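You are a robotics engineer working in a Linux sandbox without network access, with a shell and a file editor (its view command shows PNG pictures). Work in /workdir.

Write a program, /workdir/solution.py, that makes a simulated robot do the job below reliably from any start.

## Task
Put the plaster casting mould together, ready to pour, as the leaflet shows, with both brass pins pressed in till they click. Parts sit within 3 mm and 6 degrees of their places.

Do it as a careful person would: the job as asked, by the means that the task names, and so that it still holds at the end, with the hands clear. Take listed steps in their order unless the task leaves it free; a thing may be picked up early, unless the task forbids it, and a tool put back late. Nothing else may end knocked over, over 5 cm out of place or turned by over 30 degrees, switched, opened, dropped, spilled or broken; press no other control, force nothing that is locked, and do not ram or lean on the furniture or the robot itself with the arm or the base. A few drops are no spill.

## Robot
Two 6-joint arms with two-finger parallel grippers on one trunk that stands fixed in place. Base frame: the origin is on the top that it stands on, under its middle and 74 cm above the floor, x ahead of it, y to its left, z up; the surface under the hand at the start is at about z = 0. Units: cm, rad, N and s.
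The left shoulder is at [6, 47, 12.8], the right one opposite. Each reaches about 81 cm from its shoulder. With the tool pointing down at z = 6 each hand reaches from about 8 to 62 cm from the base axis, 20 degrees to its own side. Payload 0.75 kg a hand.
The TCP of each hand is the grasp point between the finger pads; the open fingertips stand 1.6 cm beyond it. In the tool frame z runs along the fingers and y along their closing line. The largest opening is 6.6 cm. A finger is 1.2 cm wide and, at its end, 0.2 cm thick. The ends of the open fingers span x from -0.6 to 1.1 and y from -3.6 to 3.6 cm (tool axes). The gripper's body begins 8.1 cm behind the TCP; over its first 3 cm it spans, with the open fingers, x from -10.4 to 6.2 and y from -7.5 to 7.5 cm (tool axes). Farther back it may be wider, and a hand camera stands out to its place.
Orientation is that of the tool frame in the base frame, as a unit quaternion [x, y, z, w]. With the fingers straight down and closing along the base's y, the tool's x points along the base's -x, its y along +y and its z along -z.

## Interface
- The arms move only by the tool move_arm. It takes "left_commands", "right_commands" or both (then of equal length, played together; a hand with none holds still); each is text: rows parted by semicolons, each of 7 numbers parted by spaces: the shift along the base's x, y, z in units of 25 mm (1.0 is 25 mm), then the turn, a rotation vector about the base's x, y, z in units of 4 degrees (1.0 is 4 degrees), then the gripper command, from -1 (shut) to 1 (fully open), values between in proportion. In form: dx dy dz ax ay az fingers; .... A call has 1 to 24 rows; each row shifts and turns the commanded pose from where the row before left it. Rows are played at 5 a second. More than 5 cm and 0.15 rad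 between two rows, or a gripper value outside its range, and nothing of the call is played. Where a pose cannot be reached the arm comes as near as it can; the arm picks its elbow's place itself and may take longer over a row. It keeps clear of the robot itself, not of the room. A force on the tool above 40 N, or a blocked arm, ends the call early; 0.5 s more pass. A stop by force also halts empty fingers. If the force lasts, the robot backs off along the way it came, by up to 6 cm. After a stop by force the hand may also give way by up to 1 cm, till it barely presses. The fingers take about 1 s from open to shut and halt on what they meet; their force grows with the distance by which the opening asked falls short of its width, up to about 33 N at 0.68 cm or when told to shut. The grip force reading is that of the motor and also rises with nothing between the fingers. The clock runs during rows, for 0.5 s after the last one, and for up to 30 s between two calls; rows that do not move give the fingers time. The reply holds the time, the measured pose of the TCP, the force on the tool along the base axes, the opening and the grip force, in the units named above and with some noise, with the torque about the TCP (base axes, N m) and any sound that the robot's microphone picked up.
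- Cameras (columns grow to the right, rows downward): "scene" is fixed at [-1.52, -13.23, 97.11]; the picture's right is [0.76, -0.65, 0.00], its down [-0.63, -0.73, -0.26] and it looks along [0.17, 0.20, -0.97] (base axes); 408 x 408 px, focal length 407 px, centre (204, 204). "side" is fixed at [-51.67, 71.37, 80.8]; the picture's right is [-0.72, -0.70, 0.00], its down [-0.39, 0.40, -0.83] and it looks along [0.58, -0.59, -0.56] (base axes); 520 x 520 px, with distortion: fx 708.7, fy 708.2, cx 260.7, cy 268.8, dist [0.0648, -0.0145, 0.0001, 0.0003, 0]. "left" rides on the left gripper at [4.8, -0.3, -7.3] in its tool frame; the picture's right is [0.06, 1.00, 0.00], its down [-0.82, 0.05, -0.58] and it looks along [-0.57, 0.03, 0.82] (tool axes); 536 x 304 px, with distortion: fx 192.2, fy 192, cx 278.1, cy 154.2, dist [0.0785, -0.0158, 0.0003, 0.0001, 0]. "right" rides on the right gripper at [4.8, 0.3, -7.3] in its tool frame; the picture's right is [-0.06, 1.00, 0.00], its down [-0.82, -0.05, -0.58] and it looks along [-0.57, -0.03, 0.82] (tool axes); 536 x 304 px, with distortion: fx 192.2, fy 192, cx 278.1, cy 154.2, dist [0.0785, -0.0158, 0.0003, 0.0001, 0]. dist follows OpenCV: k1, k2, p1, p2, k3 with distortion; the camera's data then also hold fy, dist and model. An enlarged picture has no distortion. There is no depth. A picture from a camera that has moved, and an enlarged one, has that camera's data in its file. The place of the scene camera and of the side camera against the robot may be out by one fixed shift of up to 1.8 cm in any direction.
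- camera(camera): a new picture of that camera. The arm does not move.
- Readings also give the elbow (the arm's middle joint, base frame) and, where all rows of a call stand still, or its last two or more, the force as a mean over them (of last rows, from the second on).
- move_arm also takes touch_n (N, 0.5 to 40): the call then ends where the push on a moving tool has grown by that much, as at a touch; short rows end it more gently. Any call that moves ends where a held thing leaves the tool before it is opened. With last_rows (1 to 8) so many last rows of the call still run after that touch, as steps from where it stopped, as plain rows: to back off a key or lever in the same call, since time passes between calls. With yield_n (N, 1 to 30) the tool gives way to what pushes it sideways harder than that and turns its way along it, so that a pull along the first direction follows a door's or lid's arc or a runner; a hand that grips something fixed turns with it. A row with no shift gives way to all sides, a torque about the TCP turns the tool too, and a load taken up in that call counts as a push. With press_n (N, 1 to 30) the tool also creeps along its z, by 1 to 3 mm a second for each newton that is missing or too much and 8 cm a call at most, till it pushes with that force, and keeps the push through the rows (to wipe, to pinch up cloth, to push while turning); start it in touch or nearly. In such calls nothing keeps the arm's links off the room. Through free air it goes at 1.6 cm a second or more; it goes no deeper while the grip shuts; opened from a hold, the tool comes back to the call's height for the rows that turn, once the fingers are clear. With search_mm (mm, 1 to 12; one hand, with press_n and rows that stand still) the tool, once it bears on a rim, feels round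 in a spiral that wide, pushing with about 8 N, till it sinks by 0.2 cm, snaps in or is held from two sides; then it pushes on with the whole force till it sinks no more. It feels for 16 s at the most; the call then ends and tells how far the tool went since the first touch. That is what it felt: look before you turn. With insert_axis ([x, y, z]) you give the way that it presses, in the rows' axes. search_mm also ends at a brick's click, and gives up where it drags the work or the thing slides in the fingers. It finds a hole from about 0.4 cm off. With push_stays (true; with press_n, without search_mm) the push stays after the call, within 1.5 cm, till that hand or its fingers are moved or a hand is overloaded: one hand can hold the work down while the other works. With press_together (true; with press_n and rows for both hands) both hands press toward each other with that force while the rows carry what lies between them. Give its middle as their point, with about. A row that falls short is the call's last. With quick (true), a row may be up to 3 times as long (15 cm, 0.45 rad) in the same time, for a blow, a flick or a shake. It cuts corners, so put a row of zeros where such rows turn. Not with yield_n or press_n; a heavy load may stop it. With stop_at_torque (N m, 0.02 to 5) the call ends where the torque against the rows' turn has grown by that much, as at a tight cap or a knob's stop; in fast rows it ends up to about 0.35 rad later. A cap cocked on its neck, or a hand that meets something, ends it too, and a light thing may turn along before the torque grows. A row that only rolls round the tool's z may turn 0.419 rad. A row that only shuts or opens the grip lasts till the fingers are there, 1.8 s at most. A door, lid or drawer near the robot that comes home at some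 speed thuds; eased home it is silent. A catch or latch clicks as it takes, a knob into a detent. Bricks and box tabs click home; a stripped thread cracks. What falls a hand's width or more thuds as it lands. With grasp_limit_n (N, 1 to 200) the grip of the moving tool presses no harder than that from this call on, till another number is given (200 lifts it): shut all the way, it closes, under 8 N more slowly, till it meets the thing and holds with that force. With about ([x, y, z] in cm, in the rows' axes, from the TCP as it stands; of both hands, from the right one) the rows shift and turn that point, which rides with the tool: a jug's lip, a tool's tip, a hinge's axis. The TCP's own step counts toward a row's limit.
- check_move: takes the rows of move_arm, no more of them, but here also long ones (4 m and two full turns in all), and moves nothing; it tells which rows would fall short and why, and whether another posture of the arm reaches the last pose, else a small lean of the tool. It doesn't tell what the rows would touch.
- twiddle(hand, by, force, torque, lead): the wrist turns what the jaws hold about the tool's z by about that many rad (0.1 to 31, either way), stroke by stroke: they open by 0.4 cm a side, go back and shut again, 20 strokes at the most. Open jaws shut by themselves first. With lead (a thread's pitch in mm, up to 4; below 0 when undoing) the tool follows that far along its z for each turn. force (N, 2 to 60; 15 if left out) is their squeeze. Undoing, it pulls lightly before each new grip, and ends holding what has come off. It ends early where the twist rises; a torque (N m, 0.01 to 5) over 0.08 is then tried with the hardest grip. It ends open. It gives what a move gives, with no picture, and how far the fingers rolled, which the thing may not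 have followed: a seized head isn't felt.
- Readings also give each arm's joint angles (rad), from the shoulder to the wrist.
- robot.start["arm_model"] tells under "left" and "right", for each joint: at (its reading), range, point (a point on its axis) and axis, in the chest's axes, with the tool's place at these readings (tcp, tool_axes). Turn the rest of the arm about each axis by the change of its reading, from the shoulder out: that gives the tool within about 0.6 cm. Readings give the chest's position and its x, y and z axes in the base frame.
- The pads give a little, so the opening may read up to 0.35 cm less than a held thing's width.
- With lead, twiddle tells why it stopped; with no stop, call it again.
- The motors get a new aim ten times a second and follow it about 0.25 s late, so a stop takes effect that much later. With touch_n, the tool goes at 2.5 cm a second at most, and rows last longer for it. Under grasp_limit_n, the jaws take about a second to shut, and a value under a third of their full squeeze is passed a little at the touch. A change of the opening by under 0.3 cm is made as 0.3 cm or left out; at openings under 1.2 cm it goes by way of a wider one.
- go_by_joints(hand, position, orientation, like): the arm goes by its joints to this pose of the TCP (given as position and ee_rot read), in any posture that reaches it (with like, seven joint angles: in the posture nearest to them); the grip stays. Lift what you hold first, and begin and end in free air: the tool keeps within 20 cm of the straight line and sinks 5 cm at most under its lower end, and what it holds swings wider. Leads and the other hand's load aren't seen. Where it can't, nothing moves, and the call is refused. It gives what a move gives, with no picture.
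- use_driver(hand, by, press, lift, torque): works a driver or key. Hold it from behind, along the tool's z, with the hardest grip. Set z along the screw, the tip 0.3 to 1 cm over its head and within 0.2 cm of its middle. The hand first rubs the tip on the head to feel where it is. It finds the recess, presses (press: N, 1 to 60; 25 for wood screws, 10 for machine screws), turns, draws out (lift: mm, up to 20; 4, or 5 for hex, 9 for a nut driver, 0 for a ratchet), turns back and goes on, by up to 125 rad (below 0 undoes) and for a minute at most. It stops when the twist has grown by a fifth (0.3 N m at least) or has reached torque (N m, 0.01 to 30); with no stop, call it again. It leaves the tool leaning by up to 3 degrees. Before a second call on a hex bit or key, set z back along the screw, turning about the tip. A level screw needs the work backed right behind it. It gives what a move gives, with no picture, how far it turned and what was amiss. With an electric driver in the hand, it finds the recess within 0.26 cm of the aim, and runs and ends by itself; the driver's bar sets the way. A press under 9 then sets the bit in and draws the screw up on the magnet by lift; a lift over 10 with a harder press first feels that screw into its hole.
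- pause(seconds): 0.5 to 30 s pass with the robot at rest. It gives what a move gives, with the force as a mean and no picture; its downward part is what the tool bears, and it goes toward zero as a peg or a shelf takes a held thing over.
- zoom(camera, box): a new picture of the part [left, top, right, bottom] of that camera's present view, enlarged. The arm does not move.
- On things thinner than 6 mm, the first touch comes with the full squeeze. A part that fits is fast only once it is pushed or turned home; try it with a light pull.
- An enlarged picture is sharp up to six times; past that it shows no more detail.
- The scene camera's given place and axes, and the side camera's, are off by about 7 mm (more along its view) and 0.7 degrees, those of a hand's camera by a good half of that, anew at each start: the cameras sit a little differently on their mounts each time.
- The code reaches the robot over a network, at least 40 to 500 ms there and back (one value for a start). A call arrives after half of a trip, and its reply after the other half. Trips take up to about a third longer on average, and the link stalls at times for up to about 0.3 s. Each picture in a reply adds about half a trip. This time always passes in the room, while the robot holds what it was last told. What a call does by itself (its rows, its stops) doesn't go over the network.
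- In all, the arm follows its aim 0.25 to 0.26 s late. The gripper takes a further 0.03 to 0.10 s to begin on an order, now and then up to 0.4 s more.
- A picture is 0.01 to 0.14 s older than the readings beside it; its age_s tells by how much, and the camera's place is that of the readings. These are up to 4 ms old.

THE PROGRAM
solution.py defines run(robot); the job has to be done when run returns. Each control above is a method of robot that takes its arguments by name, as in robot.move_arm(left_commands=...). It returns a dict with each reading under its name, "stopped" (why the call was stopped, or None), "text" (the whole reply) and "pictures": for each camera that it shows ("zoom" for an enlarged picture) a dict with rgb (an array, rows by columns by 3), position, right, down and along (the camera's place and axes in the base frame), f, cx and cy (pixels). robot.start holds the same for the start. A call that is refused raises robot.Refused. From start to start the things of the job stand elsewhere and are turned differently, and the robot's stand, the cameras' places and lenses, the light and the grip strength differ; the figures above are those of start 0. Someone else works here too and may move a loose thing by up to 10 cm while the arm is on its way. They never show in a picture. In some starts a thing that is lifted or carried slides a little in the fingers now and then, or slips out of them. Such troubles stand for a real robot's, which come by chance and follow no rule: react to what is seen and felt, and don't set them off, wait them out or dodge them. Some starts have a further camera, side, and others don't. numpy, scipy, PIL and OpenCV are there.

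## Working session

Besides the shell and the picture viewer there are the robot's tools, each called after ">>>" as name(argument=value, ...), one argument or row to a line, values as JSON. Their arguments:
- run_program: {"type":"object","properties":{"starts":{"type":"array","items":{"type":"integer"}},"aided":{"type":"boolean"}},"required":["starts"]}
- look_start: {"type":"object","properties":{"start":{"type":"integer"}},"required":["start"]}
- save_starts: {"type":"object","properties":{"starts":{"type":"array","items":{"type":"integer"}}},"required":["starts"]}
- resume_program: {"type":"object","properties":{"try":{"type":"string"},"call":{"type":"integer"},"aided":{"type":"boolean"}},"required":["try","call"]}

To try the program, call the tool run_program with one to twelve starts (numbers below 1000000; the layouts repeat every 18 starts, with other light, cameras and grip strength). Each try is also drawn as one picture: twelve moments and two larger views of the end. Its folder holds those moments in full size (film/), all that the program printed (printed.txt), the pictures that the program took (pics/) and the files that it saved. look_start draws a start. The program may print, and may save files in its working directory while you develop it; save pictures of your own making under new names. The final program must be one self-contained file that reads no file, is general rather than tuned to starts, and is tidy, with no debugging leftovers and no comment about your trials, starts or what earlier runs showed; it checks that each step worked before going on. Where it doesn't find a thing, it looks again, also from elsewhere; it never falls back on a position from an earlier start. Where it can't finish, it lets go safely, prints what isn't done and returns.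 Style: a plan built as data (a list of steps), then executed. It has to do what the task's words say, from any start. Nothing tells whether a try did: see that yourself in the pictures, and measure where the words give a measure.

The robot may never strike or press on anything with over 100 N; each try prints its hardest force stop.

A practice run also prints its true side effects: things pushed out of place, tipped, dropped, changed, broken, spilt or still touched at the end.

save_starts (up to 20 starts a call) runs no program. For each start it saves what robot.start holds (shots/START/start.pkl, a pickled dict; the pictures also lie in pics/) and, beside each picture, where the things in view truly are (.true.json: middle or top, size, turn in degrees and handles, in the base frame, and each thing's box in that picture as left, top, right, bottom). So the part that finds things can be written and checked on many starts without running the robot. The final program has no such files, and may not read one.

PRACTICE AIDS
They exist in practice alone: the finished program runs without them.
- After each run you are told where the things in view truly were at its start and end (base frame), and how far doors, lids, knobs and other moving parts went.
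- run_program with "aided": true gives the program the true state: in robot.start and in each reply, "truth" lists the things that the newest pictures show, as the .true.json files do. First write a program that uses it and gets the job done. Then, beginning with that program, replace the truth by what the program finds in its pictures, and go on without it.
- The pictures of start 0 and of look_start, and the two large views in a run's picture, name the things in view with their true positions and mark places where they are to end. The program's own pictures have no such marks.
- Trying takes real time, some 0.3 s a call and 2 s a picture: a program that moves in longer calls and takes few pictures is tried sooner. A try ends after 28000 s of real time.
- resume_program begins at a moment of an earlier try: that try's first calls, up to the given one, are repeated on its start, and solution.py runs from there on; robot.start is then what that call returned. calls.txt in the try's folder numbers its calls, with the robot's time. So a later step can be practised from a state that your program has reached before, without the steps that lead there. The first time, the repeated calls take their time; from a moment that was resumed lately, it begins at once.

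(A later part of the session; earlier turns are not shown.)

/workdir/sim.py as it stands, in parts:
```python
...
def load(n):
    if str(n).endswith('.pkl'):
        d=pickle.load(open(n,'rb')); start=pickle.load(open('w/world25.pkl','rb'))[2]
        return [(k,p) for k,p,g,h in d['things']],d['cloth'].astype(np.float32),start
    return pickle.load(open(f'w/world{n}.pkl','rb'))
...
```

```bash
cd /workdir; sed -n 228,527p src/50_world.py
```

```text
    # -------------------------------------------------------------- following things that are known

    def align(self, camera, view, node, items, screens, detail):
        """Lay items that ride on a node over a picture. Gives the motion, and what to tell the belief."""
        view = camera.current(view)
        edges = expected_edges(view, items, screens)
        if edges.weights.sum() < 25:
            return None, None
        about = edges.points.mean(0)
        slopes = self.belief.slopes(node, about, camera)
        doubt = self.belief.doubt(slopes) + spread(0.025, 0.003)
        found = register(view, items, doubt, about, screens, detail)
        return twisted(found.closest, about), (slopes, doubt, found.twist, found.covariance)

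    def observe(self, camera, view, thing, enough=GOOD_MATCH):
        """Correct the belief by a picture of a thing. Tells whether it is there, or None if that cannot be told."""
        screens = self.screens(camera, [thing])
        motion, news = self.align(camera, view, thing, [thing.item], screens, thing.kind.detail)
        if motion is None:
            return None
        score, seen = quality(view, thing.kind, motion @ thing.pose, screens)
        _, doubt, twist, _ = news
        if score < enough or twist @ np.linalg.solve(doubt, twist) > 40:
            return None if seen < 0.4 or NO_MATCH < score < enough else False
        if self.depth_sunk(thing, motion) > 1.6 or self.is_double(thing, motion):
            return False
        self.belief.absorb(*news)
        if thing.kind is FOOT and seen > 0.5:
            on, _ = tint_spots(camera.current(view), *thing.item, screens)
            camera.white = np.median(sample(view.rgb, on[None])[0], axis=0).astype(np.float32)
        return True

    def refit(self, camera, view, thing, leeways, guesses=(), at=None, ceiling=1.0):
        """Observe a thing that may have slid or tipped, or be at another guess, taking the least leeway that fits.

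        It turns about its middle, or else `at` a frame of its own. A match above `ceiling` earns no more leeway.
        """
        at = shift(thing.kind.shape.centre) if at is None else at
        screens, known, options = self.screens(camera, [thing]), self.belief.covariance, []
        for (level, leeway), (rank, guess) in itertools.product(enumerate(leeways), enumerate([thing.local, *guesses])):
            thing.local, self.belief.covariance = guess, known.copy()
            thing.loosen(leeway, thing.pose @ at)
            motion, news = self.align(camera, view, thing, [thing.item], screens, thing.kind.detail)
            sound = motion is not None and news[2] @ np.linalg.solve(news[1], news[2]) < 25
            score = 0.0
            if sound:
                score = quality(view, thing.kind, motion @ thing.pose, screens)[0] - self.depth_sunk(thing, motion) / 7
            merit = max(min(score, ceiling), GOOD_MATCH) - 0.04 * level - 0.03 * (rank > 0)
            options.append((merit, max(score, GOOD_MATCH), guess, self.belief.covariance))
        _, thing.match, thing.local, self.belief.covariance = max(options, key=lambda option: option[0])
        return self.observe(camera, view, thing)

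    def check(self, camera, view, thing):
        """Observe a thing; with a fixed camera, only once that has seen the foot.

        If the camera overhead shows much of the foot and it does not match, it has been pushed, with all that is on it.
        """
        if camera.parent or thing.kind is not FOOT:
            return self.observe(camera, view, thing) if camera.parent or camera.white is not None else None
        verdict = self.observe(camera, view, thing, enough=0.55)
        if verdict or camera is not self.fixed[0]:
            return verdict
        _, length = agreement(camera.current(view), [thing.item], self.screens(camera, [thing]))
        return self.refit(camera, view, thing, PUSHED) if length > 25 * view.pixels_per_cm(thing.middle) else None

    def tell_apart(self, camera, view, thing):
        """Settle by a picture which way round a thing lies, if one way matches clearly best."""
        kind, screens, motions = thing.kind, self.screens(camera, [thing]), (np.eye(4), *thing.kind.lookalikes)
        poses = [fitted_pose(camera.current(view), kind, thing.pose @ m, spread(0.35, 0.08), screens) for m in motions]
        scores = np.array([quality(view, kind, pose, screens)[0] for pose in poses])
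        best = scores.argmax()
        if scores[best] > max(scores[0] + 0.05, GOOD_MATCH):
            thing.displace(motions[best])
            thing.may_have_moved(0.35, 0.08)
            self.observe(camera, view, thing)
            self.rest(thing)
        thing.ambiguous = scores[best] < max(np.sort(scores)[-2] + 0.11, 0.65)

    def has_toppled(self, camera, view, kind, pose, without=()):
        """Whether a picture shows a coloured part that should stand at a pose much rather as lying there."""
        middle = moved(pose, kind.shape.centre)
        spot = self.ground_at(camera.current(view), view.project(middle[None]))[0]
        if not kind.tint or np.linalg.norm(spot - middle) > 30:
            return False
        lying, _ = identify(view, kind, spot, [rest for rest in kind.rests if rest[0][2] > -0.9],
                            self.screens(camera, [*without, self.board, self.foot]))
        return lying > max(quality(view, kind, pose, self.screens(camera, without))[0] + 0.12, 0.65)

    def review(self, camera, view, without=()):
        """Observe all that a picture shows sharply. Gives the loose things that it shows not to be there."""
        return [thing for thing in self.things
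                if thing not in without and thing.kind not in (LEAFLET, BOARD) and thing.parent not in self.arms
                and camera.current(view).pixels_per_cm(thing.middle) > 0.7 * thing.kind.detail
                and self.check(camera, view, thing) is False and not thing.clicked]

    def share_seen(self, lens, pose, thing):
        """How much of a thing a camera would see from a pose."""
        view = View(lens.rgb, pose, lens.f, lens.centre)
        screens = [(*other.item, 0.0) for other in self.things if other is not thing] + [(POLE, np.eye(4), 0.0)]
        return in_sight(view, moved(thing.pose, thing.kind.shape.inner), screens).mean()

    def observe_fingers(self, arm, view):
        """Learn how a hand's camera sits from its open fingers, once two pictures agree on where they are."""
        blades = arm.fingers(BLADES)
        motion, news = self.align(arm.camera, view, arm, blades, [], 8.0)
        if motion is not None and agreement(view, [(shape, motion @ pose) for shape, pose in blades])[0] > 0.6:
            tip = moved(inverse(arm.camera.pose) @ motion @ arm.pose, TIP)
            if any(np.linalg.norm(tip - earlier) < 0.15 for earlier in arm.tips):
                self.belief.absorb(*news)
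            arm.tips.append(tip)

    def look(self, things, cameras):
        """Look at things with cameras. Tells for each whether it is where it is thought to be (None: unseen)."""
        verdicts = [[] for _ in things]
        for camera in cameras:
            points = np.vstack([moved(thing.pose, thing.kind.shape.inner) for thing in things])
            shown = in_sight(camera.current(camera.lens), points, self.screens(camera, things))
            if shown.mean() < 0.05:
                continue
            middle = (points.min(0) + points.max(0)) / 2
            view = camera.close_up(middle, np.linalg.norm(points - middle, axis=1).max() + 2)
            for thing, verdict in zip(things, verdicts):
                verdict.append(self.check(camera, view, thing))
        return [True if True in verdict else False if False in verdict else None for verdict in verdicts]

    def rest(self, thing):
        """Use that a thing rests on what is under it, and flat where it can."""
        kind = thing.kind
        ground = self.ground()
        down = -thing.pose[2, :3]
        if kind.is_round and abs(down[2]) < 0.99:
            thing.displace(turn(Z * ((np.arctan2(down[1], down[0]) + SPIN / 2) % SPIN - SPIN / 2)))
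        tilt = levelling(kind, thing.pose)
        skin = np.vstack([kind.shape.corners, kind.shape.points])
        points = moved(turn(tilt, thing.middle) @ thing.pose, skin)
        levels = ground[map_cells(points[points[:, 2] < points[:, 2].min() + 0.15])]
        most = (0.2 if kind.shape.radius < 3 else 0.08) * (2 if np.ptp(ground[map_cells(points)]) < 0.1 else 1)
        if (np.ptp(levels) < 0.1 and np.linalg.norm(tilt) < most) or not kind.grasps:
            height = {FOOT: BOARD_TOP, BOARD: 0}.get(kind, np.median(levels)) - points[:, 2].min()
            self.belief.measure(self.belief.slopes(thing, thing.middle)[2:5], np.r_[height, tilt[:2]],
                                (0.03, *[0.04 / kind.shape.radius] * 2))
        else:
            points = moved(thing.pose, skin)
            gaps = points[:, 2] - cv2.erode(ground, np.ones((3, 3)))[map_cells(points)]
            self.belief.measure(self.belief.slopes(thing, points[gaps.argmin()])[2:3], -gaps.min(keepdims=True), 0.4)

    # -------------------------------------------------------------- finding things

    def missing(self):
        return [kind for kind, count in WANTED.items() if len(self.all_of(kind)) < count]

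    def forget(self, thing):
        self.things = [other for other in self.things if thing not in (other, other.parent)]

    def doubt_all(self):
        """Give up what has been learnt, but for how the fitted parts sit on the foot."""
        self.things, self.mirages = [thing for thing in self.things if thing.goal or thing.kind is FOOT], []
        for foot in self.all_of(FOOT):
            foot.may_have_moved(1.0, (0.006, 0.006, 0.05))
        for node in (*self.fixed, *self.arms, *(arm.camera for arm in self.arms)):
            self.belief.covariance[node.slot, node.slot] += node.prior
        for arm in self.arms:
            arm.calibrated, arm.outlooks = False, []

    def is_free(self, kind, pose):
        """Whether a thing could be there without being in something that is known."""
        points = moved(pose, kind.shape.inner)
        solids = [(thing.kind.tinted, thing.pose, 0.0) for thing in self.things if thing.kind is not LEAFLET]
        solids += [(LEAFLET_STAND, thing.pose @ shift(0, 0, -1), -0.7) for thing in self.all_of(LEAFLET)]
        slack = 0.3 if self.is_calibrated else 2.5
        solids += [(shape, at @ shift(0, 0, -1.6 * slack), -slack) for shape, at in self.fixtures()]
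        return kind not in PARTS or all(np.mean(shape.distance(moved(inverse(at), points)) < margin) < 0.25
                                        for shape, at, margin in solids)

    def is_new(self, camera, kind, pose):
        """Whether a thing seen at a pose has room there, and is in line with no known one and no mirage."""
        eye, known = camera.pose[:3, 3], self.things + self.mirages * (camera.parent is None)
        ray = unit(moved(pose, kind.shape.centre) - eye)
        misses = [np.linalg.norm(np.cross(thing.middle - eye, ray)) for thing in known if thing.kind is kind]
        return min(misses, default=np.inf) > min(kind.shape.radius / 2, 2.0) and self.is_free(kind, pose)

    def ground_at(self, view, pixels):
        """Where the rays through pixels meet the mould, or else a level between the table's and the board's."""
        spots = view.on_level(pixels, 0.8)
        if self.all_of(BOARD) and self.all_of(FOOT):
            mould = [thing for thing in self.things if thing.goal and thing.kind in (HALF, COLLAR)] + [self.foot]
            for level in np.arange(BOARD_TOP + FOOT_TOP, min(18, view.eye[2] - 2), 0.8):
                tops = view.on_level(pixels, level)
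                for thing in mould:
                    hit = thing.kind.shape.distance(moved(inverse(thing.pose), tops - 0.4 * Z)) < 0
                    spots[hit] = tops[hit]
        return spots

    def unexplained(self, view):
        """A picture without the edges of the things that are known."""
        edges = expected_edges(view, [thing.item for thing in self.things if thing.kind not in (BOARD, LEAFLET)])
        return View(view.rgb, view.pose, view.f, view.centre, view.white, edges.points)

    def candidates(self, camera, view, kind, rests):
        """Spots in a picture where a thing of some kind may lie, best first."""
        found, kept, screens = [], [], self.screens(camera, self.all_of(BOARD) + self.all_of(FOOT))
        spacing = view.f * (0.12 if kind is HALF else 0.2)
        for spot in self.ground_at(view, grid(*[np.arange(spacing / 3, n + spacing / 2, spacing) for n in view.size])):
            reach = 0.55 * spacing / view.pixels_per_cm(spot)
            near = np.all(np.abs(spot[:2] - np.clip(spot[:2], *WORK_AREA)) < reach)
            if kind in PARTS:
                near &= BOARD.shape.distance(moved(inverse(self.board.pose), spot[None]))[0] < reach + 16
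            if near and (camera.parent is None or np.linalg.norm(spot - view.eye) < 45):
                found += seek(view, kind, ways_to_lie(kind, rests, spot), reach, places=3)
        for _, pose in sorted(found, key=lambda entry: -entry[0]):
            under = np.r_[moved(pose, kind.shape.centre)[:2], moved(pose, kind.shape.corners)[:, 2].min()]
            spot = self.ground_at(view, view.project(under[None]))[0]
            pose = shift(spot - under) @ pose
            apart = all(np.linalg.norm(spot - other) > 0.7 * kind.shape.radius for other in kept)
            if apart and np.all(spot[:2] == np.clip(spot[:2], *WORK_AREA)) and self.is_free(kind, pose) \
                    and in_sight(view, moved(pose, kind.shape.inner), screens).mean() > 0.25:
                kept.append(spot)
                yield spot

    def adopt(self, camera, view, kind, pose, doubt):
        thing = self.belief.add(Thing(kind, pose), np.zeros((6, 6)))
        thing.ride_on(camera)
        thing.fix(thing.local)
        thing.ride_on(None)
        thing.may_have_moved(doubt, (kind.tilt / 2, kind.tilt / 2, 0.05))
        self.things.append(thing)
        self.observe(camera, view, thing)
        if thing.ambiguous:
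            self.tell_apart(camera, view, thing)
        return thing

    def find_seated(self, camera, view, kind, poses):
        """Add things that a picture shows at any of some exact poses."""
        screens = self.screens(camera)
        for pose in poses:
            middle = moved(pose, kind.shape.centre)
            taken = any(np.linalg.norm(thing.middle - middle) < 1.5 for thing in self.all_of(kind))
            if kind in self.missing() and not taken:
                pose = fitted_pose(view, kind, pose, spread(0.15, 0.03), screens, reach=5)
                score, seen = quality(view, kind, pose, screens)
                if score > 0.55 and seen > 0.3 and not self.has_toppled(camera, view, kind, pose):
                    self.adopt(camera, view, kind, pose, 0.2)

    def find_leaflet(self, camera, view):
        """The leaflet stands behind the board and faces it."""
        options = []
        for spot in grid(np.arange(-15, 16, 3), np.arange(24, 34, 3), [0]):
            tried = [self.board.pose @ shift(spot) @ turn(Z * heading) for heading in np.arange(-20, 21, 2.5) * DEG]
            for _, pose in seek(view, LEAFLET, tried, 2):
                pose = fitted_pose(view, LEAFLET, pose, spread((1, 1, 0.05), (0.002, 0.002, 0.04)), reach=12)
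                options.append((quality(view, LEAFLET, pose, self.screens(camera))[0], pose))
        score, pose = max(options, key=lambda option: option[0], default=(0.0, None))
        if score > NO_MATCH:
            self.things.append(self.belief.add(Thing(LEAFLET, inverse(self.board.pose) @ pose, self.board),
                                               spread(0.5, 0.01)))

    def find(self, camera, view, kind):
        """Add the things of a kind that are missing, as far as a picture shows them."""
        if kind not in self.missing() or (kind not in (BOARD, FOOT) and {BOARD, FOOT} & set(self.missing())):
            return
        view = camera.current(view)
        if kind is LEAFLET:
            return self.find_leaflet(camera, view)
        if kind in PARTS:
            self.find_seated(camera, view, kind, [self.board.pose @ shift(seat[:3]) for seat in SEATS.get(kind, ())]
                             + [self.foot.pose @ place for owner, place in self.places if owner is kind])
        for rests, enough in SEARCHES.get(kind, [(kind.rests, 0.58 if kind in PARTS else 0.44)]):
            judged, view = [], self.unexplained(view) if kind in SEARCHES else view
            for spot in itertools.islice(self.candidates(camera, view, kind, rests), 7):
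                if kind not in self.missing():
                    return
                screens = self.screens(camera, self.all_of(BOARD) + self.all_of(FOOT))
                score, pose = identify(view, kind, spot, rests, screens)
                if 0.42 < score < 0.72 and view.pixels_per_cm(spot) < 2 * kind.detail and camera.parent is None:
                    closer = camera.close_up(spot, 2 * kind.shape.radius)
                    closer.explained = view.explained
                    score, pose = identify(closer, kind, spot, rests, screens)
                if score > enough + 0.12 and self.is_new(camera, kind, pose):
                    self.rest(self.adopt(camera, view, kind, pose, 1.0))
                elif score > enough:
                    judged.append((score, pose))
            for _, pose in sorted(judged, key=lambda entry: -entry[0]):
                if kind in self.missing() and self.is_new(camera, kind, pose):
                    self.rest(self.adopt(camera, view, kind, pose, 1.0))
            if kind not in self.missing():
                return

    def map_cloth(self, camera, view):
        """Mark each big patch of cloth colour, and what the picture leaves out away from the board."""
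        points = np.insert(MAP_POINTS, 2, 1.5, axis=2)
        cloth = sample(camera.current(view).likeness(CLOTH_TINT), view.project(points)) > 0.5
        for thing in self.all_of(CLAMP) + self.all_of(LEAFLET):
            cloth[cloth] = ~thing.kind.shape.hides(moved(inverse(thing.pose), view.eye),
                                                   moved(inverse(thing.pose), points[cloth] * (1, 1, 0.1)), grow=0.5)
        cloth = cv2.morphologyEx(cloth.astype(np.uint8), cv2.MORPH_OPEN, np.ones((3, 3)))
        cloth = cv2.morphologyEx(cloth, cv2.MORPH_CLOSE, cv2.getStructuringElement(cv2.MORPH_ELLIPSE, (17, 17)))
        _, labels, stats, _ = cv2.connectedComponentsWithStats(cloth)
        self.cloth = (cloth > 0) & (stats[labels, cv2.CC_STAT_AREA] * CELL ** 2 > 25)
        beyond_board = np.abs(moved(inverse(self.board.pose), points)) - BOARD.shape.corners.max(0)
        self.unseen = ~view.contains(view.project(points)) & (beyond_board[..., :2].max(2) > 5)
```

```bash
cd /workdir; cat devlog.py | cut -c1-260; cat > t50.py <<'E'
import pickle,glob,sys,numpy as np
for f in sorted(glob.glob(f'runs/{sys.argv[1]}/world*.pkl')):
    d=pickle.load(open(f,'rb'))
    print(f[-8:-4],[(np.round(p[:3,3],1).tolist(),round(np.degrees(np.arctan2(p[1,0],p[0,0])))) for k,p,g,h in d['things'] if k=='leaflet'])
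E
python3 t50.py 027_start244
```

```text
# ================================================================== practice logging (not in the final program)
import time as _time, pickle as _pickle, traceback as _tb, os as _os
np.set_printoptions(precision=2, suppress=True, linewidth=200)
_LOG = open("log.txt", "w"); _S = dict(n=0, t=0.0, img=0, depth=0, w=None, truth={}); _REC = []
def _log(*a):
    print(f"{_S['n']:4d} {_S['t']:6.1f} " + "  " * _S['depth'] + " ".join(str(x) for x in a), file=_LOG, flush=True)
def _short(a):
    if isinstance(a, Thing): return f"{a.kind.name}@{np.round(a.middle, 1)}"
    if isinstance(a, (Arm, Camera, Kind)) or type(a).__name__ == "Step": return a.name
    if isinstance(a, Transfer):
        return f"T({_short(a.thing)} cost {a.cost:.1f} {a.arm.name} lean {np.degrees(np.arccos(-a.grasp.pose[2, 2])):.0f} w{a.grasp.width} {'stop ' + _short(a.stops[0]) if len(a.stops) else ''})"
    if isinstance(a, Goal): return f"G({np.round(a.pose[:3, 3], 2)})"
    if isinstance(a, np.ndarray) and a.shape == (4, 4): return f"P({np.round(a[:3, 3], 1)} z{np.round(a[:3, 2], 2)} x{np.round(a[:3, 0], 2)})"
    if isinstance(a, np.ndarray) and a.ndim == 3: return f"{len(a)} poses"
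    if isinstance(a, set): a = list(a)
    if isinstance(a, View): return "view"
    if isinstance(a, float): return f"{a:.2f}"
    if isinstance(a, (list, tuple)): return "[" + ",".join(_short(x) for x in a) + "]"
    return str(a)
def _dump():
    w = _S['w']
    _pickle.dump(dict(things=[(t.kind.name, t.pose, t.goal and t.goal.step.name, t.parent.name if t.parent in w.arms else None) for t in w.things], cloth=w.heaps().astype(np.float16),
        arms=[(a.q, a.offsets, a.width, a.grasp and a.grasp.width, a.camera.local) for a in w.arms]), open(f"world{_S['n']:04d}.pkl", "wb"))
def _true(thing):
    T = _S['truth']; f = T.get("foot"); c = [t for t in T.get(thing.kind.name, []) if np.linalg.norm(np.array(t["centre"]) - thing.middle) < 6]
    if not f or not c: return ""
    t = min(c, key=lambda t: np.linalg.norm(np.array(t["centre"]) - f[0]["centre"] - thing.middle + _S['w'].foot.middle))
    d = _S['w'].foot.pose[:3, :3].T @ (np.array(t["centre"]) - f[0]["centre"]) + (0, 0, 1.4) - moved(thing.goal.step.place, thing.kind.shape.centre)
    return f"TRUE {np.round(10 * d)} t{t['tilt']} footerr {np.round(10 * (_S['w'].foot.middle - f[0]['centre']))}"
def _trace(cls, name):
    f = getattr(cls, name)
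    def g(self, *a, **k):
        _log(">", name, *map(_short, a)); _S['depth'] += 1
        try: r = f(self, *a, **k)
        except Trouble as e:
            if not getattr(e, "told", 0): _log("TROUBLE", e); e.told = 1; _dump(); _S.setdefault("troubles", []).append(f"{_S['n']}:{e}")
            raise
        finally: _S['depth'] -= 1
        if r is not None: _log("<", name, _short(r))
        if name == "take_stock": _dump()
        if name == "inspect" or (name == "press" and a[0].clicked): a = (0, a[-1]); _log("SITS", a[1].goal.step.name, np.round(10 * (moved(a[1].local, a[1].kind.shape.centre) - moved(a[1].goal.step.place, a[1].kind.shape.centre)), 1), f"{np.degrees(misfit(a[1]
        return r
    setattr(cls, name, g)
for _c, _ns in ((Worker, "travel calibrate survey search pick put press inspect let_go get_clear set_down make_sure look_again is_still_there drag lower_and_leave"), (Job, "advance take_stock"), (World, "forget doubt_all")):
    for _n in _ns.split():
        if hasattr(_c, _n): _trace(_c, _n)
def _overlay(view, items, old, screens, text, name):
    c = np.vstack([moved(p, s.corners) for s, p in items]); px = view.project(c)
    lo, hi = np.clip(px.min(0), 0, view.size), np.clip(px.max(0), 0, view.size); m = 0.3 * (hi - lo).max() + 15
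    k = 420 / min((hi - lo).max() + 2 * m, view.size.max()); v = view.cut(lo - m, hi + m, k)
    im = np.ascontiguousarray(v.rgb[..., ::-1]); im = np.clip(im * (190 / max(np.percentile(im, 97), 60)), 0, 255).astype(np.uint8)
    for it, col, r in ((old, (0, 0, 255), 8), (items, (0, 255, 0), 12)):
        for p in expected_edges(v, it, screens).pixels: cv2.circle(im, (int(p[0] * 16), int(p[1] * 16)), r, col, -1, cv2.LINE_AA, 4)
    cv2.putText(im, text, (3, 14), 0, 0.45, (0, 255, 255), 1, cv2.LINE_AA)
    _S['img'] += 1; cv2.imwrite(f"o{_S['img']:04d}_{name}.jpg", im, [cv2.IMWRITE_JPEG_QUALITY, 88])
_align, _observe, _ofing, _adopt, _identify = World.align, World.observe, World.observe_fingers, World.adopt, identify
def _al(self, camera, view, node, items, screens, detail):
    r = _align(self, camera, view, node, items, screens, detail); _S['al'] = (r, items, screens, view.pose); return r
def _ob(self, camera, view, thing, *a, **k):
    _S['al'] = None; r = _observe(self, camera, view, thing, *a, **k)
    if _S['al'] and _S['al'][0][0] is not None:
        (motion, news), items, screens, view.pose = _S['al']; q, seen = quality(view, thing.kind, motion @ items[0][1], screens)
        text = f"{camera.name} {thing.kind.name} {r} q{q:.2f} seen{seen:.2f} d{news[2] @ np.linalg.solve(news[1], news[2]):.0f}"
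        if seen > 0.15 and (thing.kind is not BOARD or not camera.parent):
            _overlay(view, [(s, motion @ p) for s, p in items], items, screens, f"{_S['img'] + 1} c{_S['n']} " + text, thing.kind.name)
        _log(f"o{_S['img']}", text, "mm", np.round(news[2][:3] * 10, 1), "deg", np.round(np.degrees(news[2][3:]), 1), "sd", np.round(np.sqrt(np.diag(news[3]))[:3] * 10, 1))
    return r
def _of(self, arm, view):
    _ofing(self, arm, view); (motion, news), items, screens, view.pose = _S['al']; new = [(s, motion @ p) for s, p in items]
    text = f"fingers {agreement(view, new)[0]:.2f} w{arm.width:.2f}"; _overlay(view, new, items, screens, f"{_S['img'] + 1} " + text, "fingers")
    _log(f"o{_S['img']}", text, np.round(news[2][:3] * 10, 1), "offsets", np.round(arm.offsets * 1000))
def _ad(self, *a):
    t = _adopt(self, *a); _log("adopt", _short(t), f"tilt {np.degrees(np.arccos(t.pose[2, 2])):.0f}"); return t
_tell, _topple = World.tell_apart, World.has_toppled
def _te(self, camera, view, thing):
    z = thing.pose[:3, 2]; _tell(self, camera, view, thing); _log("tell_apart", camera.name, _short(thing), z, "->", thing.pose[:3, 2], "ambiguous" * int(thing.ambiguous))
def _to(self, *a):
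    r = _topple(self, *a)
    if r: _log("TOPPLED", a[2].name)
    return r
World.tell_apart, World.has_toppled = _te, _to
def identify(views, kind, spot, *a):
    r = _identify(views, kind, spot, *a); _log("identify", kind.name, np.round(spot, 1), f"{r[0]:.2f}"); return r
World.align, World.observe, World.observe_fingers, World.adopt = _al, _ob, _of, _ad
_settle, _follow, _set_jaws, _init = Arm.settle, Arm.follow, Arm.set_jaws, World.__init__
def _se(self, pose, within, point=TIP, **k):
    n = _S['n']; _settle(self, pose, within, point, **k)
    _log(f"settle {_S['n'] - n} calls miss mm", np.round(10 * (moved(self.pose, point) - moved(pose, point)), 1), f"{np.degrees(gap(pose, self.pose)[1]):.1f}deg")
_push, _send = Arm.push, Arm.send
def _pu(self, way, depth, limit, point=TIP, **k):
    T = _S['truth']
    if self.held and limit == 5 and T.get("foot") and T.get(self.held.kind.name):
        h = self.held; t = min(T[h.kind.name], key=lambda t: np.linalg.norm(t["centre"] - h.middle))
        e = 10 * (np.array(t["centre"]) - T["foot"][0]["centre"] - h.middle + _S['w'].foot.middle); ray = unit(h.middle - self.camera.pose[:3, 3])
        _log("HELD", h.kind.name, self.name, "true-believed", np.round(e, 1), "ray", ray, "closing", self.pose[:3, 1], f"tilt {t['tilt']} vs {np.degrees(np.arccos(h.pose[2, 2])):.1f}", "axis", h.pose[:3, 2])
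    c = self.clicks; _S['push'] = (moved(self.pose, point), point, []); r = _push(self, way, depth, limit, point, **k)
    _log(f"push {depth:.2f} lim {limit} -> {r:.2f}", "CLICK" * (self.clicks - c), " ".join(_S['push'][2])); _S['push'] = None; return r
def _sn(self, *a, **k):
    _send(self, *a, **k)
    if _S.get('push'):
        p0, point, out = _S['push']; d = 10 * (moved(self.pose, point) - p0); out.append("%.0f,%.0f,%.1f|%.0f,%.0f,%.0f" % (*d, *self.force))
def _sj(self, opening, **k):
    _set_jaws(self, opening, **k); _log(f"jaws {opening:.2f} -> {self.width}")
def _in(self, *a): _init(self, *a); _S['w'] = self
Arm.settle, Arm.push, Arm.send, Arm.set_jaws, World.__init__ = _se, _pu, _sn, _sj, _in
class _Tap:
    def __init__(s, robot): s.r, s.start, s.Refused = robot, robot.start, robot.Refused; s.keep("start", {}, robot.start)
    def keep(s, name, k, r):
        r = dict(r); r["pictures"] = {c: {**p, "rgb": cv2.imencode(".png", p["rgb"])[1]} for c, p in r.get("pictures", {}).items()}; _REC.append((name, k, r))
    def __getattr__(s, name):
        def call(**k):
            r = getattr(s.r, name)(**k); _S['n'] += 1; _S['t'] = r.get("time", _S['t']); s.keep(name, k, r)
            T = r.get("truth") or []; T = T["things"] if isinstance(T, dict) else T
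            for nm in {t["name"].split()[-1] for t in T}: _S['truth'][nm] = [t for t in T if t["name"].split()[-1] == nm]
            if "left_ft_force" in r: _S['F'] = {h: np.round(r.get(h + "_mean force", r[h + "_ft_force"]), 0) for h in ("left", "right")}
            odd = [l for l in r["text"].splitlines() if name not in ("camera", "zoom") and not l.startswith(("time", "left", "right", "chest", "stops so far", "truth"))]
            if odd: _log("TEXT", " | ".join(odd)[:300])
            return r
        return call
_run = run
def run(robot):
    t0 = _time.process_time()
    try: _run(_Tap(robot))
    except Exception: _log(_tb.format_exc()); print(_tb.format_exc()[-250:])
    finally:
        _pickle.dump(_REC, open("rec.pkl", "wb")); w = _S['w']
        for t in w.things: _log("END", _short(t), np.round(t.local[:3, 3], 2) if t.parent else "")
        print(f"cpu {_time.process_time() - t0:.0f}")
0043 [([46.8, 6.5, 0.2], -90)]
0358 [([46.8, 6.5, 0.2], -90)]
0371 [([46.8, 6.5, 0.2], -90)]
0464 [([46.8, 6.5, 0.2], -90)]
0486 [([46.8, 6.5, 0.2], -90)]
0493 [([46.8, 6.5, 0.2], -90)]
0507 [([46.8, 6.5, 0.2], -90)]
0550 [([46.8, 6.5, 0.2], -90)]
0564 [([46.8, 6.5, 0.2], -90)]
0623 [([46.8, 6.5, 0.2], -90)]
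0644 [([46.8, 6.5, 0.2], -90)]
0651 [([46.8, 6.5, 0.2], -90)]
0665 [([46.8, 6.5, 0.2], -90)]
0716 [([46.7, 6.5, 0.2], -90)]
0761 [([56.7, -10.9, 0.0], -91)]
0766 [([56.7, -10.9, 0.0], -91)]
0789 [([56.7, -10.9, 0.0], -91)]
0835 [([56.7, -10.9, 0.0], -91)]
0858 [([56.7, -10.9, 0.0], -91)]
0917 [([56.7, -10.8, 0.0], -91)]
0931 [([56.7, -10.8, 0.0], -91)]
1090 [([56.8, -10.9, 0.0], -91)]
```

```bash
cd /workdir; awk '$1>=716 && $1<=900' runs/027_start244/log.txt | grep "> travel\|> survey\|> search\|> calib\|TROUBLE\|TEXT\|doubt_all\|> set_down\|> drag\|> pick" | cut -c1-170; ls runs/027_start244/pics | grep scene | tr '\n' ' '
```

```text
 716 1389.0       TROUBLE the left arm was stopped: it fell short
 718 1392.5   > survey True
 720 1399.9     > doubt_all
 737 1399.9   > calibrate left
 737 1399.9     > travel left P([16.7  8.1 19.8] z[-0.06 -0.34 -0.94] x[ 0.16  0.93 -0.34]) 6.60
 740 1443.0     > travel left P([18.2 10.5 14.5] z[-0.15 -0.85 -0.5 ] x[-0.09 -0.49  0.87]) 6.60
 743 1452.4     > travel left P([26.1  1.  12.5] z[-0.81 -0.3  -0.5 ] x[-0.47 -0.17  0.87]) 6.60
 745 1457.9     > travel left P([20.4  5.8 10.4] z[-0.43 -0.75 -0.5 ] x[-0.25 -0.43  0.87]) 6.60
 747 1462.5   > calibrate right
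 747 1462.5     > travel right P([ 27.2 -11.9  16.1] z[-0.66  0.56 -0.5 ] x[-0.38  0.32  0.87]) 6.60
 751 1476.0     > travel right P([18.2 -2.  22.7] z[-0.34  0.   -0.94] x[-0.94  0.    0.34]) 6.60
 753 1480.2     > travel right P([24.4 -2.8 17.9] z[-0.34  0.   -0.94] x[ 0.94 -0.   -0.34]) 6.60
 756 1489.4     > travel right P([ 16.2 -10.   15.9] z[-0.06  0.34 -0.94] x[ 0.16 -0.93 -0.34]) 6.60
 758 1495.0     > travel right P([16.5 -9.2 13.5] z[-0.11  0.63 -0.77] x[-0.13  0.75  0.64]) 6.60
 761 1504.6     > travel right P([ 6.3 -8.6  8.8] z[-0.32  0.56 -0.77] x[ 0.38 -0.66 -0.64]) 6.60
 766 1515.0     TROUBLE the clamp is not where it was thought to be
 767 1519.3   > survey False
 789 1526.9     > travel left P([ 4.9 28.9  8.4] z[-0.49  0.41 -0.77] x[-0.59  0.49  0.64]) 6.60
 792 1574.3   > drag clamp@[ 1.3 32.4  0.9] left P([ 0.7 -0.1  1.4] z[-0.5   0.08 -0.86] x[-0.87 -0.02  0.5 ]) [4. 0. 0.]
 792 1574.3     > travel left P([ 1.  31.6  6.7] z[-0.5   0.08 -0.86] x[-0.87 -0.02  0.5 ]) 0.00
 816 1612.7       > travel left P([10.4 32.1  8.4] z[-0.64  0.   -0.77] x[-0.77  0.    0.64]) 6.60
 819 1617.6   > pick T(clamp@[ 1.6 32.5  0.8] cost 12.5 left lean 135 w3.1 stop P([26.2 14.4  2.1] z[-0. -1.  0.] x[-1.  0.  0.]))
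 819 1617.6     > travel left P([ 4.7 29.6  5.3] z[-0.54  0.49 -0.69] x[ 0.48 -0.49 -0.72]) 4.00
 835 1656.2     TEXT stopped in row 8 (left hand): the held thing left the tool; the commanded pose is now the measured one
 835 1656.2     TROUBLE the left arm was stopped: stopped in row 8 (left hand): the held thing left the tool; the commanded pose is now the measured one
 837 1658.8   > survey False
 858 1668.7     > travel left P([ 4.4 30.8  9.7] z[-0.34  0.   -0.94] x[-0.94  0.    0.34]) 6.60
 861 1715.9   > pick T(clamp@[ 2.2 31.1  0.9] cost 12.5 left lean 135 w3.1 stop P([26.2 14.4  2.1] z[-0. -1.  0.] x[-1.  0.  0.]))
 861 1715.9     > travel left P([ 5.3 28.2  5.4] z[-0.53  0.49 -0.69] x[ 0.5  -0.48 -0.72]) 4.00
 878 1750.3   > set_down left 2 poses
 878 1750.3     > travel left P([26.2 13.1  7.2] z[-0.   -0.71 -0.71] x[-0.    0.71 -0.71])
 896 1783.0   > pick T(clamp@[26.2 12.1  2.1] cost 2.3 right lean 60 w3.1 )
 896 1783.0     > travel right P([26.2  8.2  7.6] z[ 0.    0.5  -0.87] x[-0.   -0.87 -0.5 ]) 4.00
000_scene.json 000_scene.png 008_scene.json 008_scene.png 1140_scene.json 1140_scene.png 405_scene.json 405_scene.png 515_scene.json 515_scene.png 547_scene.json 547_scene.png 606_scene.json 606_scene.png 677_scene.json 677_scene.png 709_scene.json 709_scene.png 775_scene.json 775_scene.png 825_scene.json 825_scene.png 896_scene.json 896_scene.png 979_scene.json 979_scene.png 
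```

```bash
cd /workdir; python3 - <<'E'
import cv2,numpy as np
n=['709','775','825','896','979','1140']
ims=[cv2.imread(f'runs/027_start244/pics/{k}_scene.png') for k in n]
for k,i in zip(n,ims): cv2.putText(i,k,(5,20),0,.7,(0,255,255),2)
cv2.imwrite('w/m0.png',np.vstack([np.hstack(ims[:3]),np.hstack(ims[3:])]))
E
python3 - <<'E'
import pickle,numpy as np
R=pickle.load(open('/workdir/runs/027_start244/rec.pkl','rb'))
last=None
for i,(n,k,r) in enumerate(R):
    T=r.get('truth') or []; T=T['things'] if isinstance(T,dict) else T
    for t in T:
        if 'leaflet' in t['name']:
            c=np.round(t['centre'],1).tolist()
            if c!=last: print(i,n,k if n!='move_arm' else '',r.get('time'),c,t.get('turn'))
            last=c; seen=i
print(seen)
E
```

```text
0 start {} 0.0 [46.3, 6.6, 13.3] None
744 move_arm  1457.9 [46.4, 6.5, 13.3] None
750 move_arm  1476.0 [46.8, 6.8, 13.3] None
900 move_arm  1797.3 [44.9, 19.7, 13.3] None
901 move_arm  1799.6 [45.0, 23.5, 13.3] None
932 move_arm  1854.9 [45.1, 23.4, 13.3] None
950 move_arm  1885.6 [46.0, 22.9, 13.3] None
1078
```

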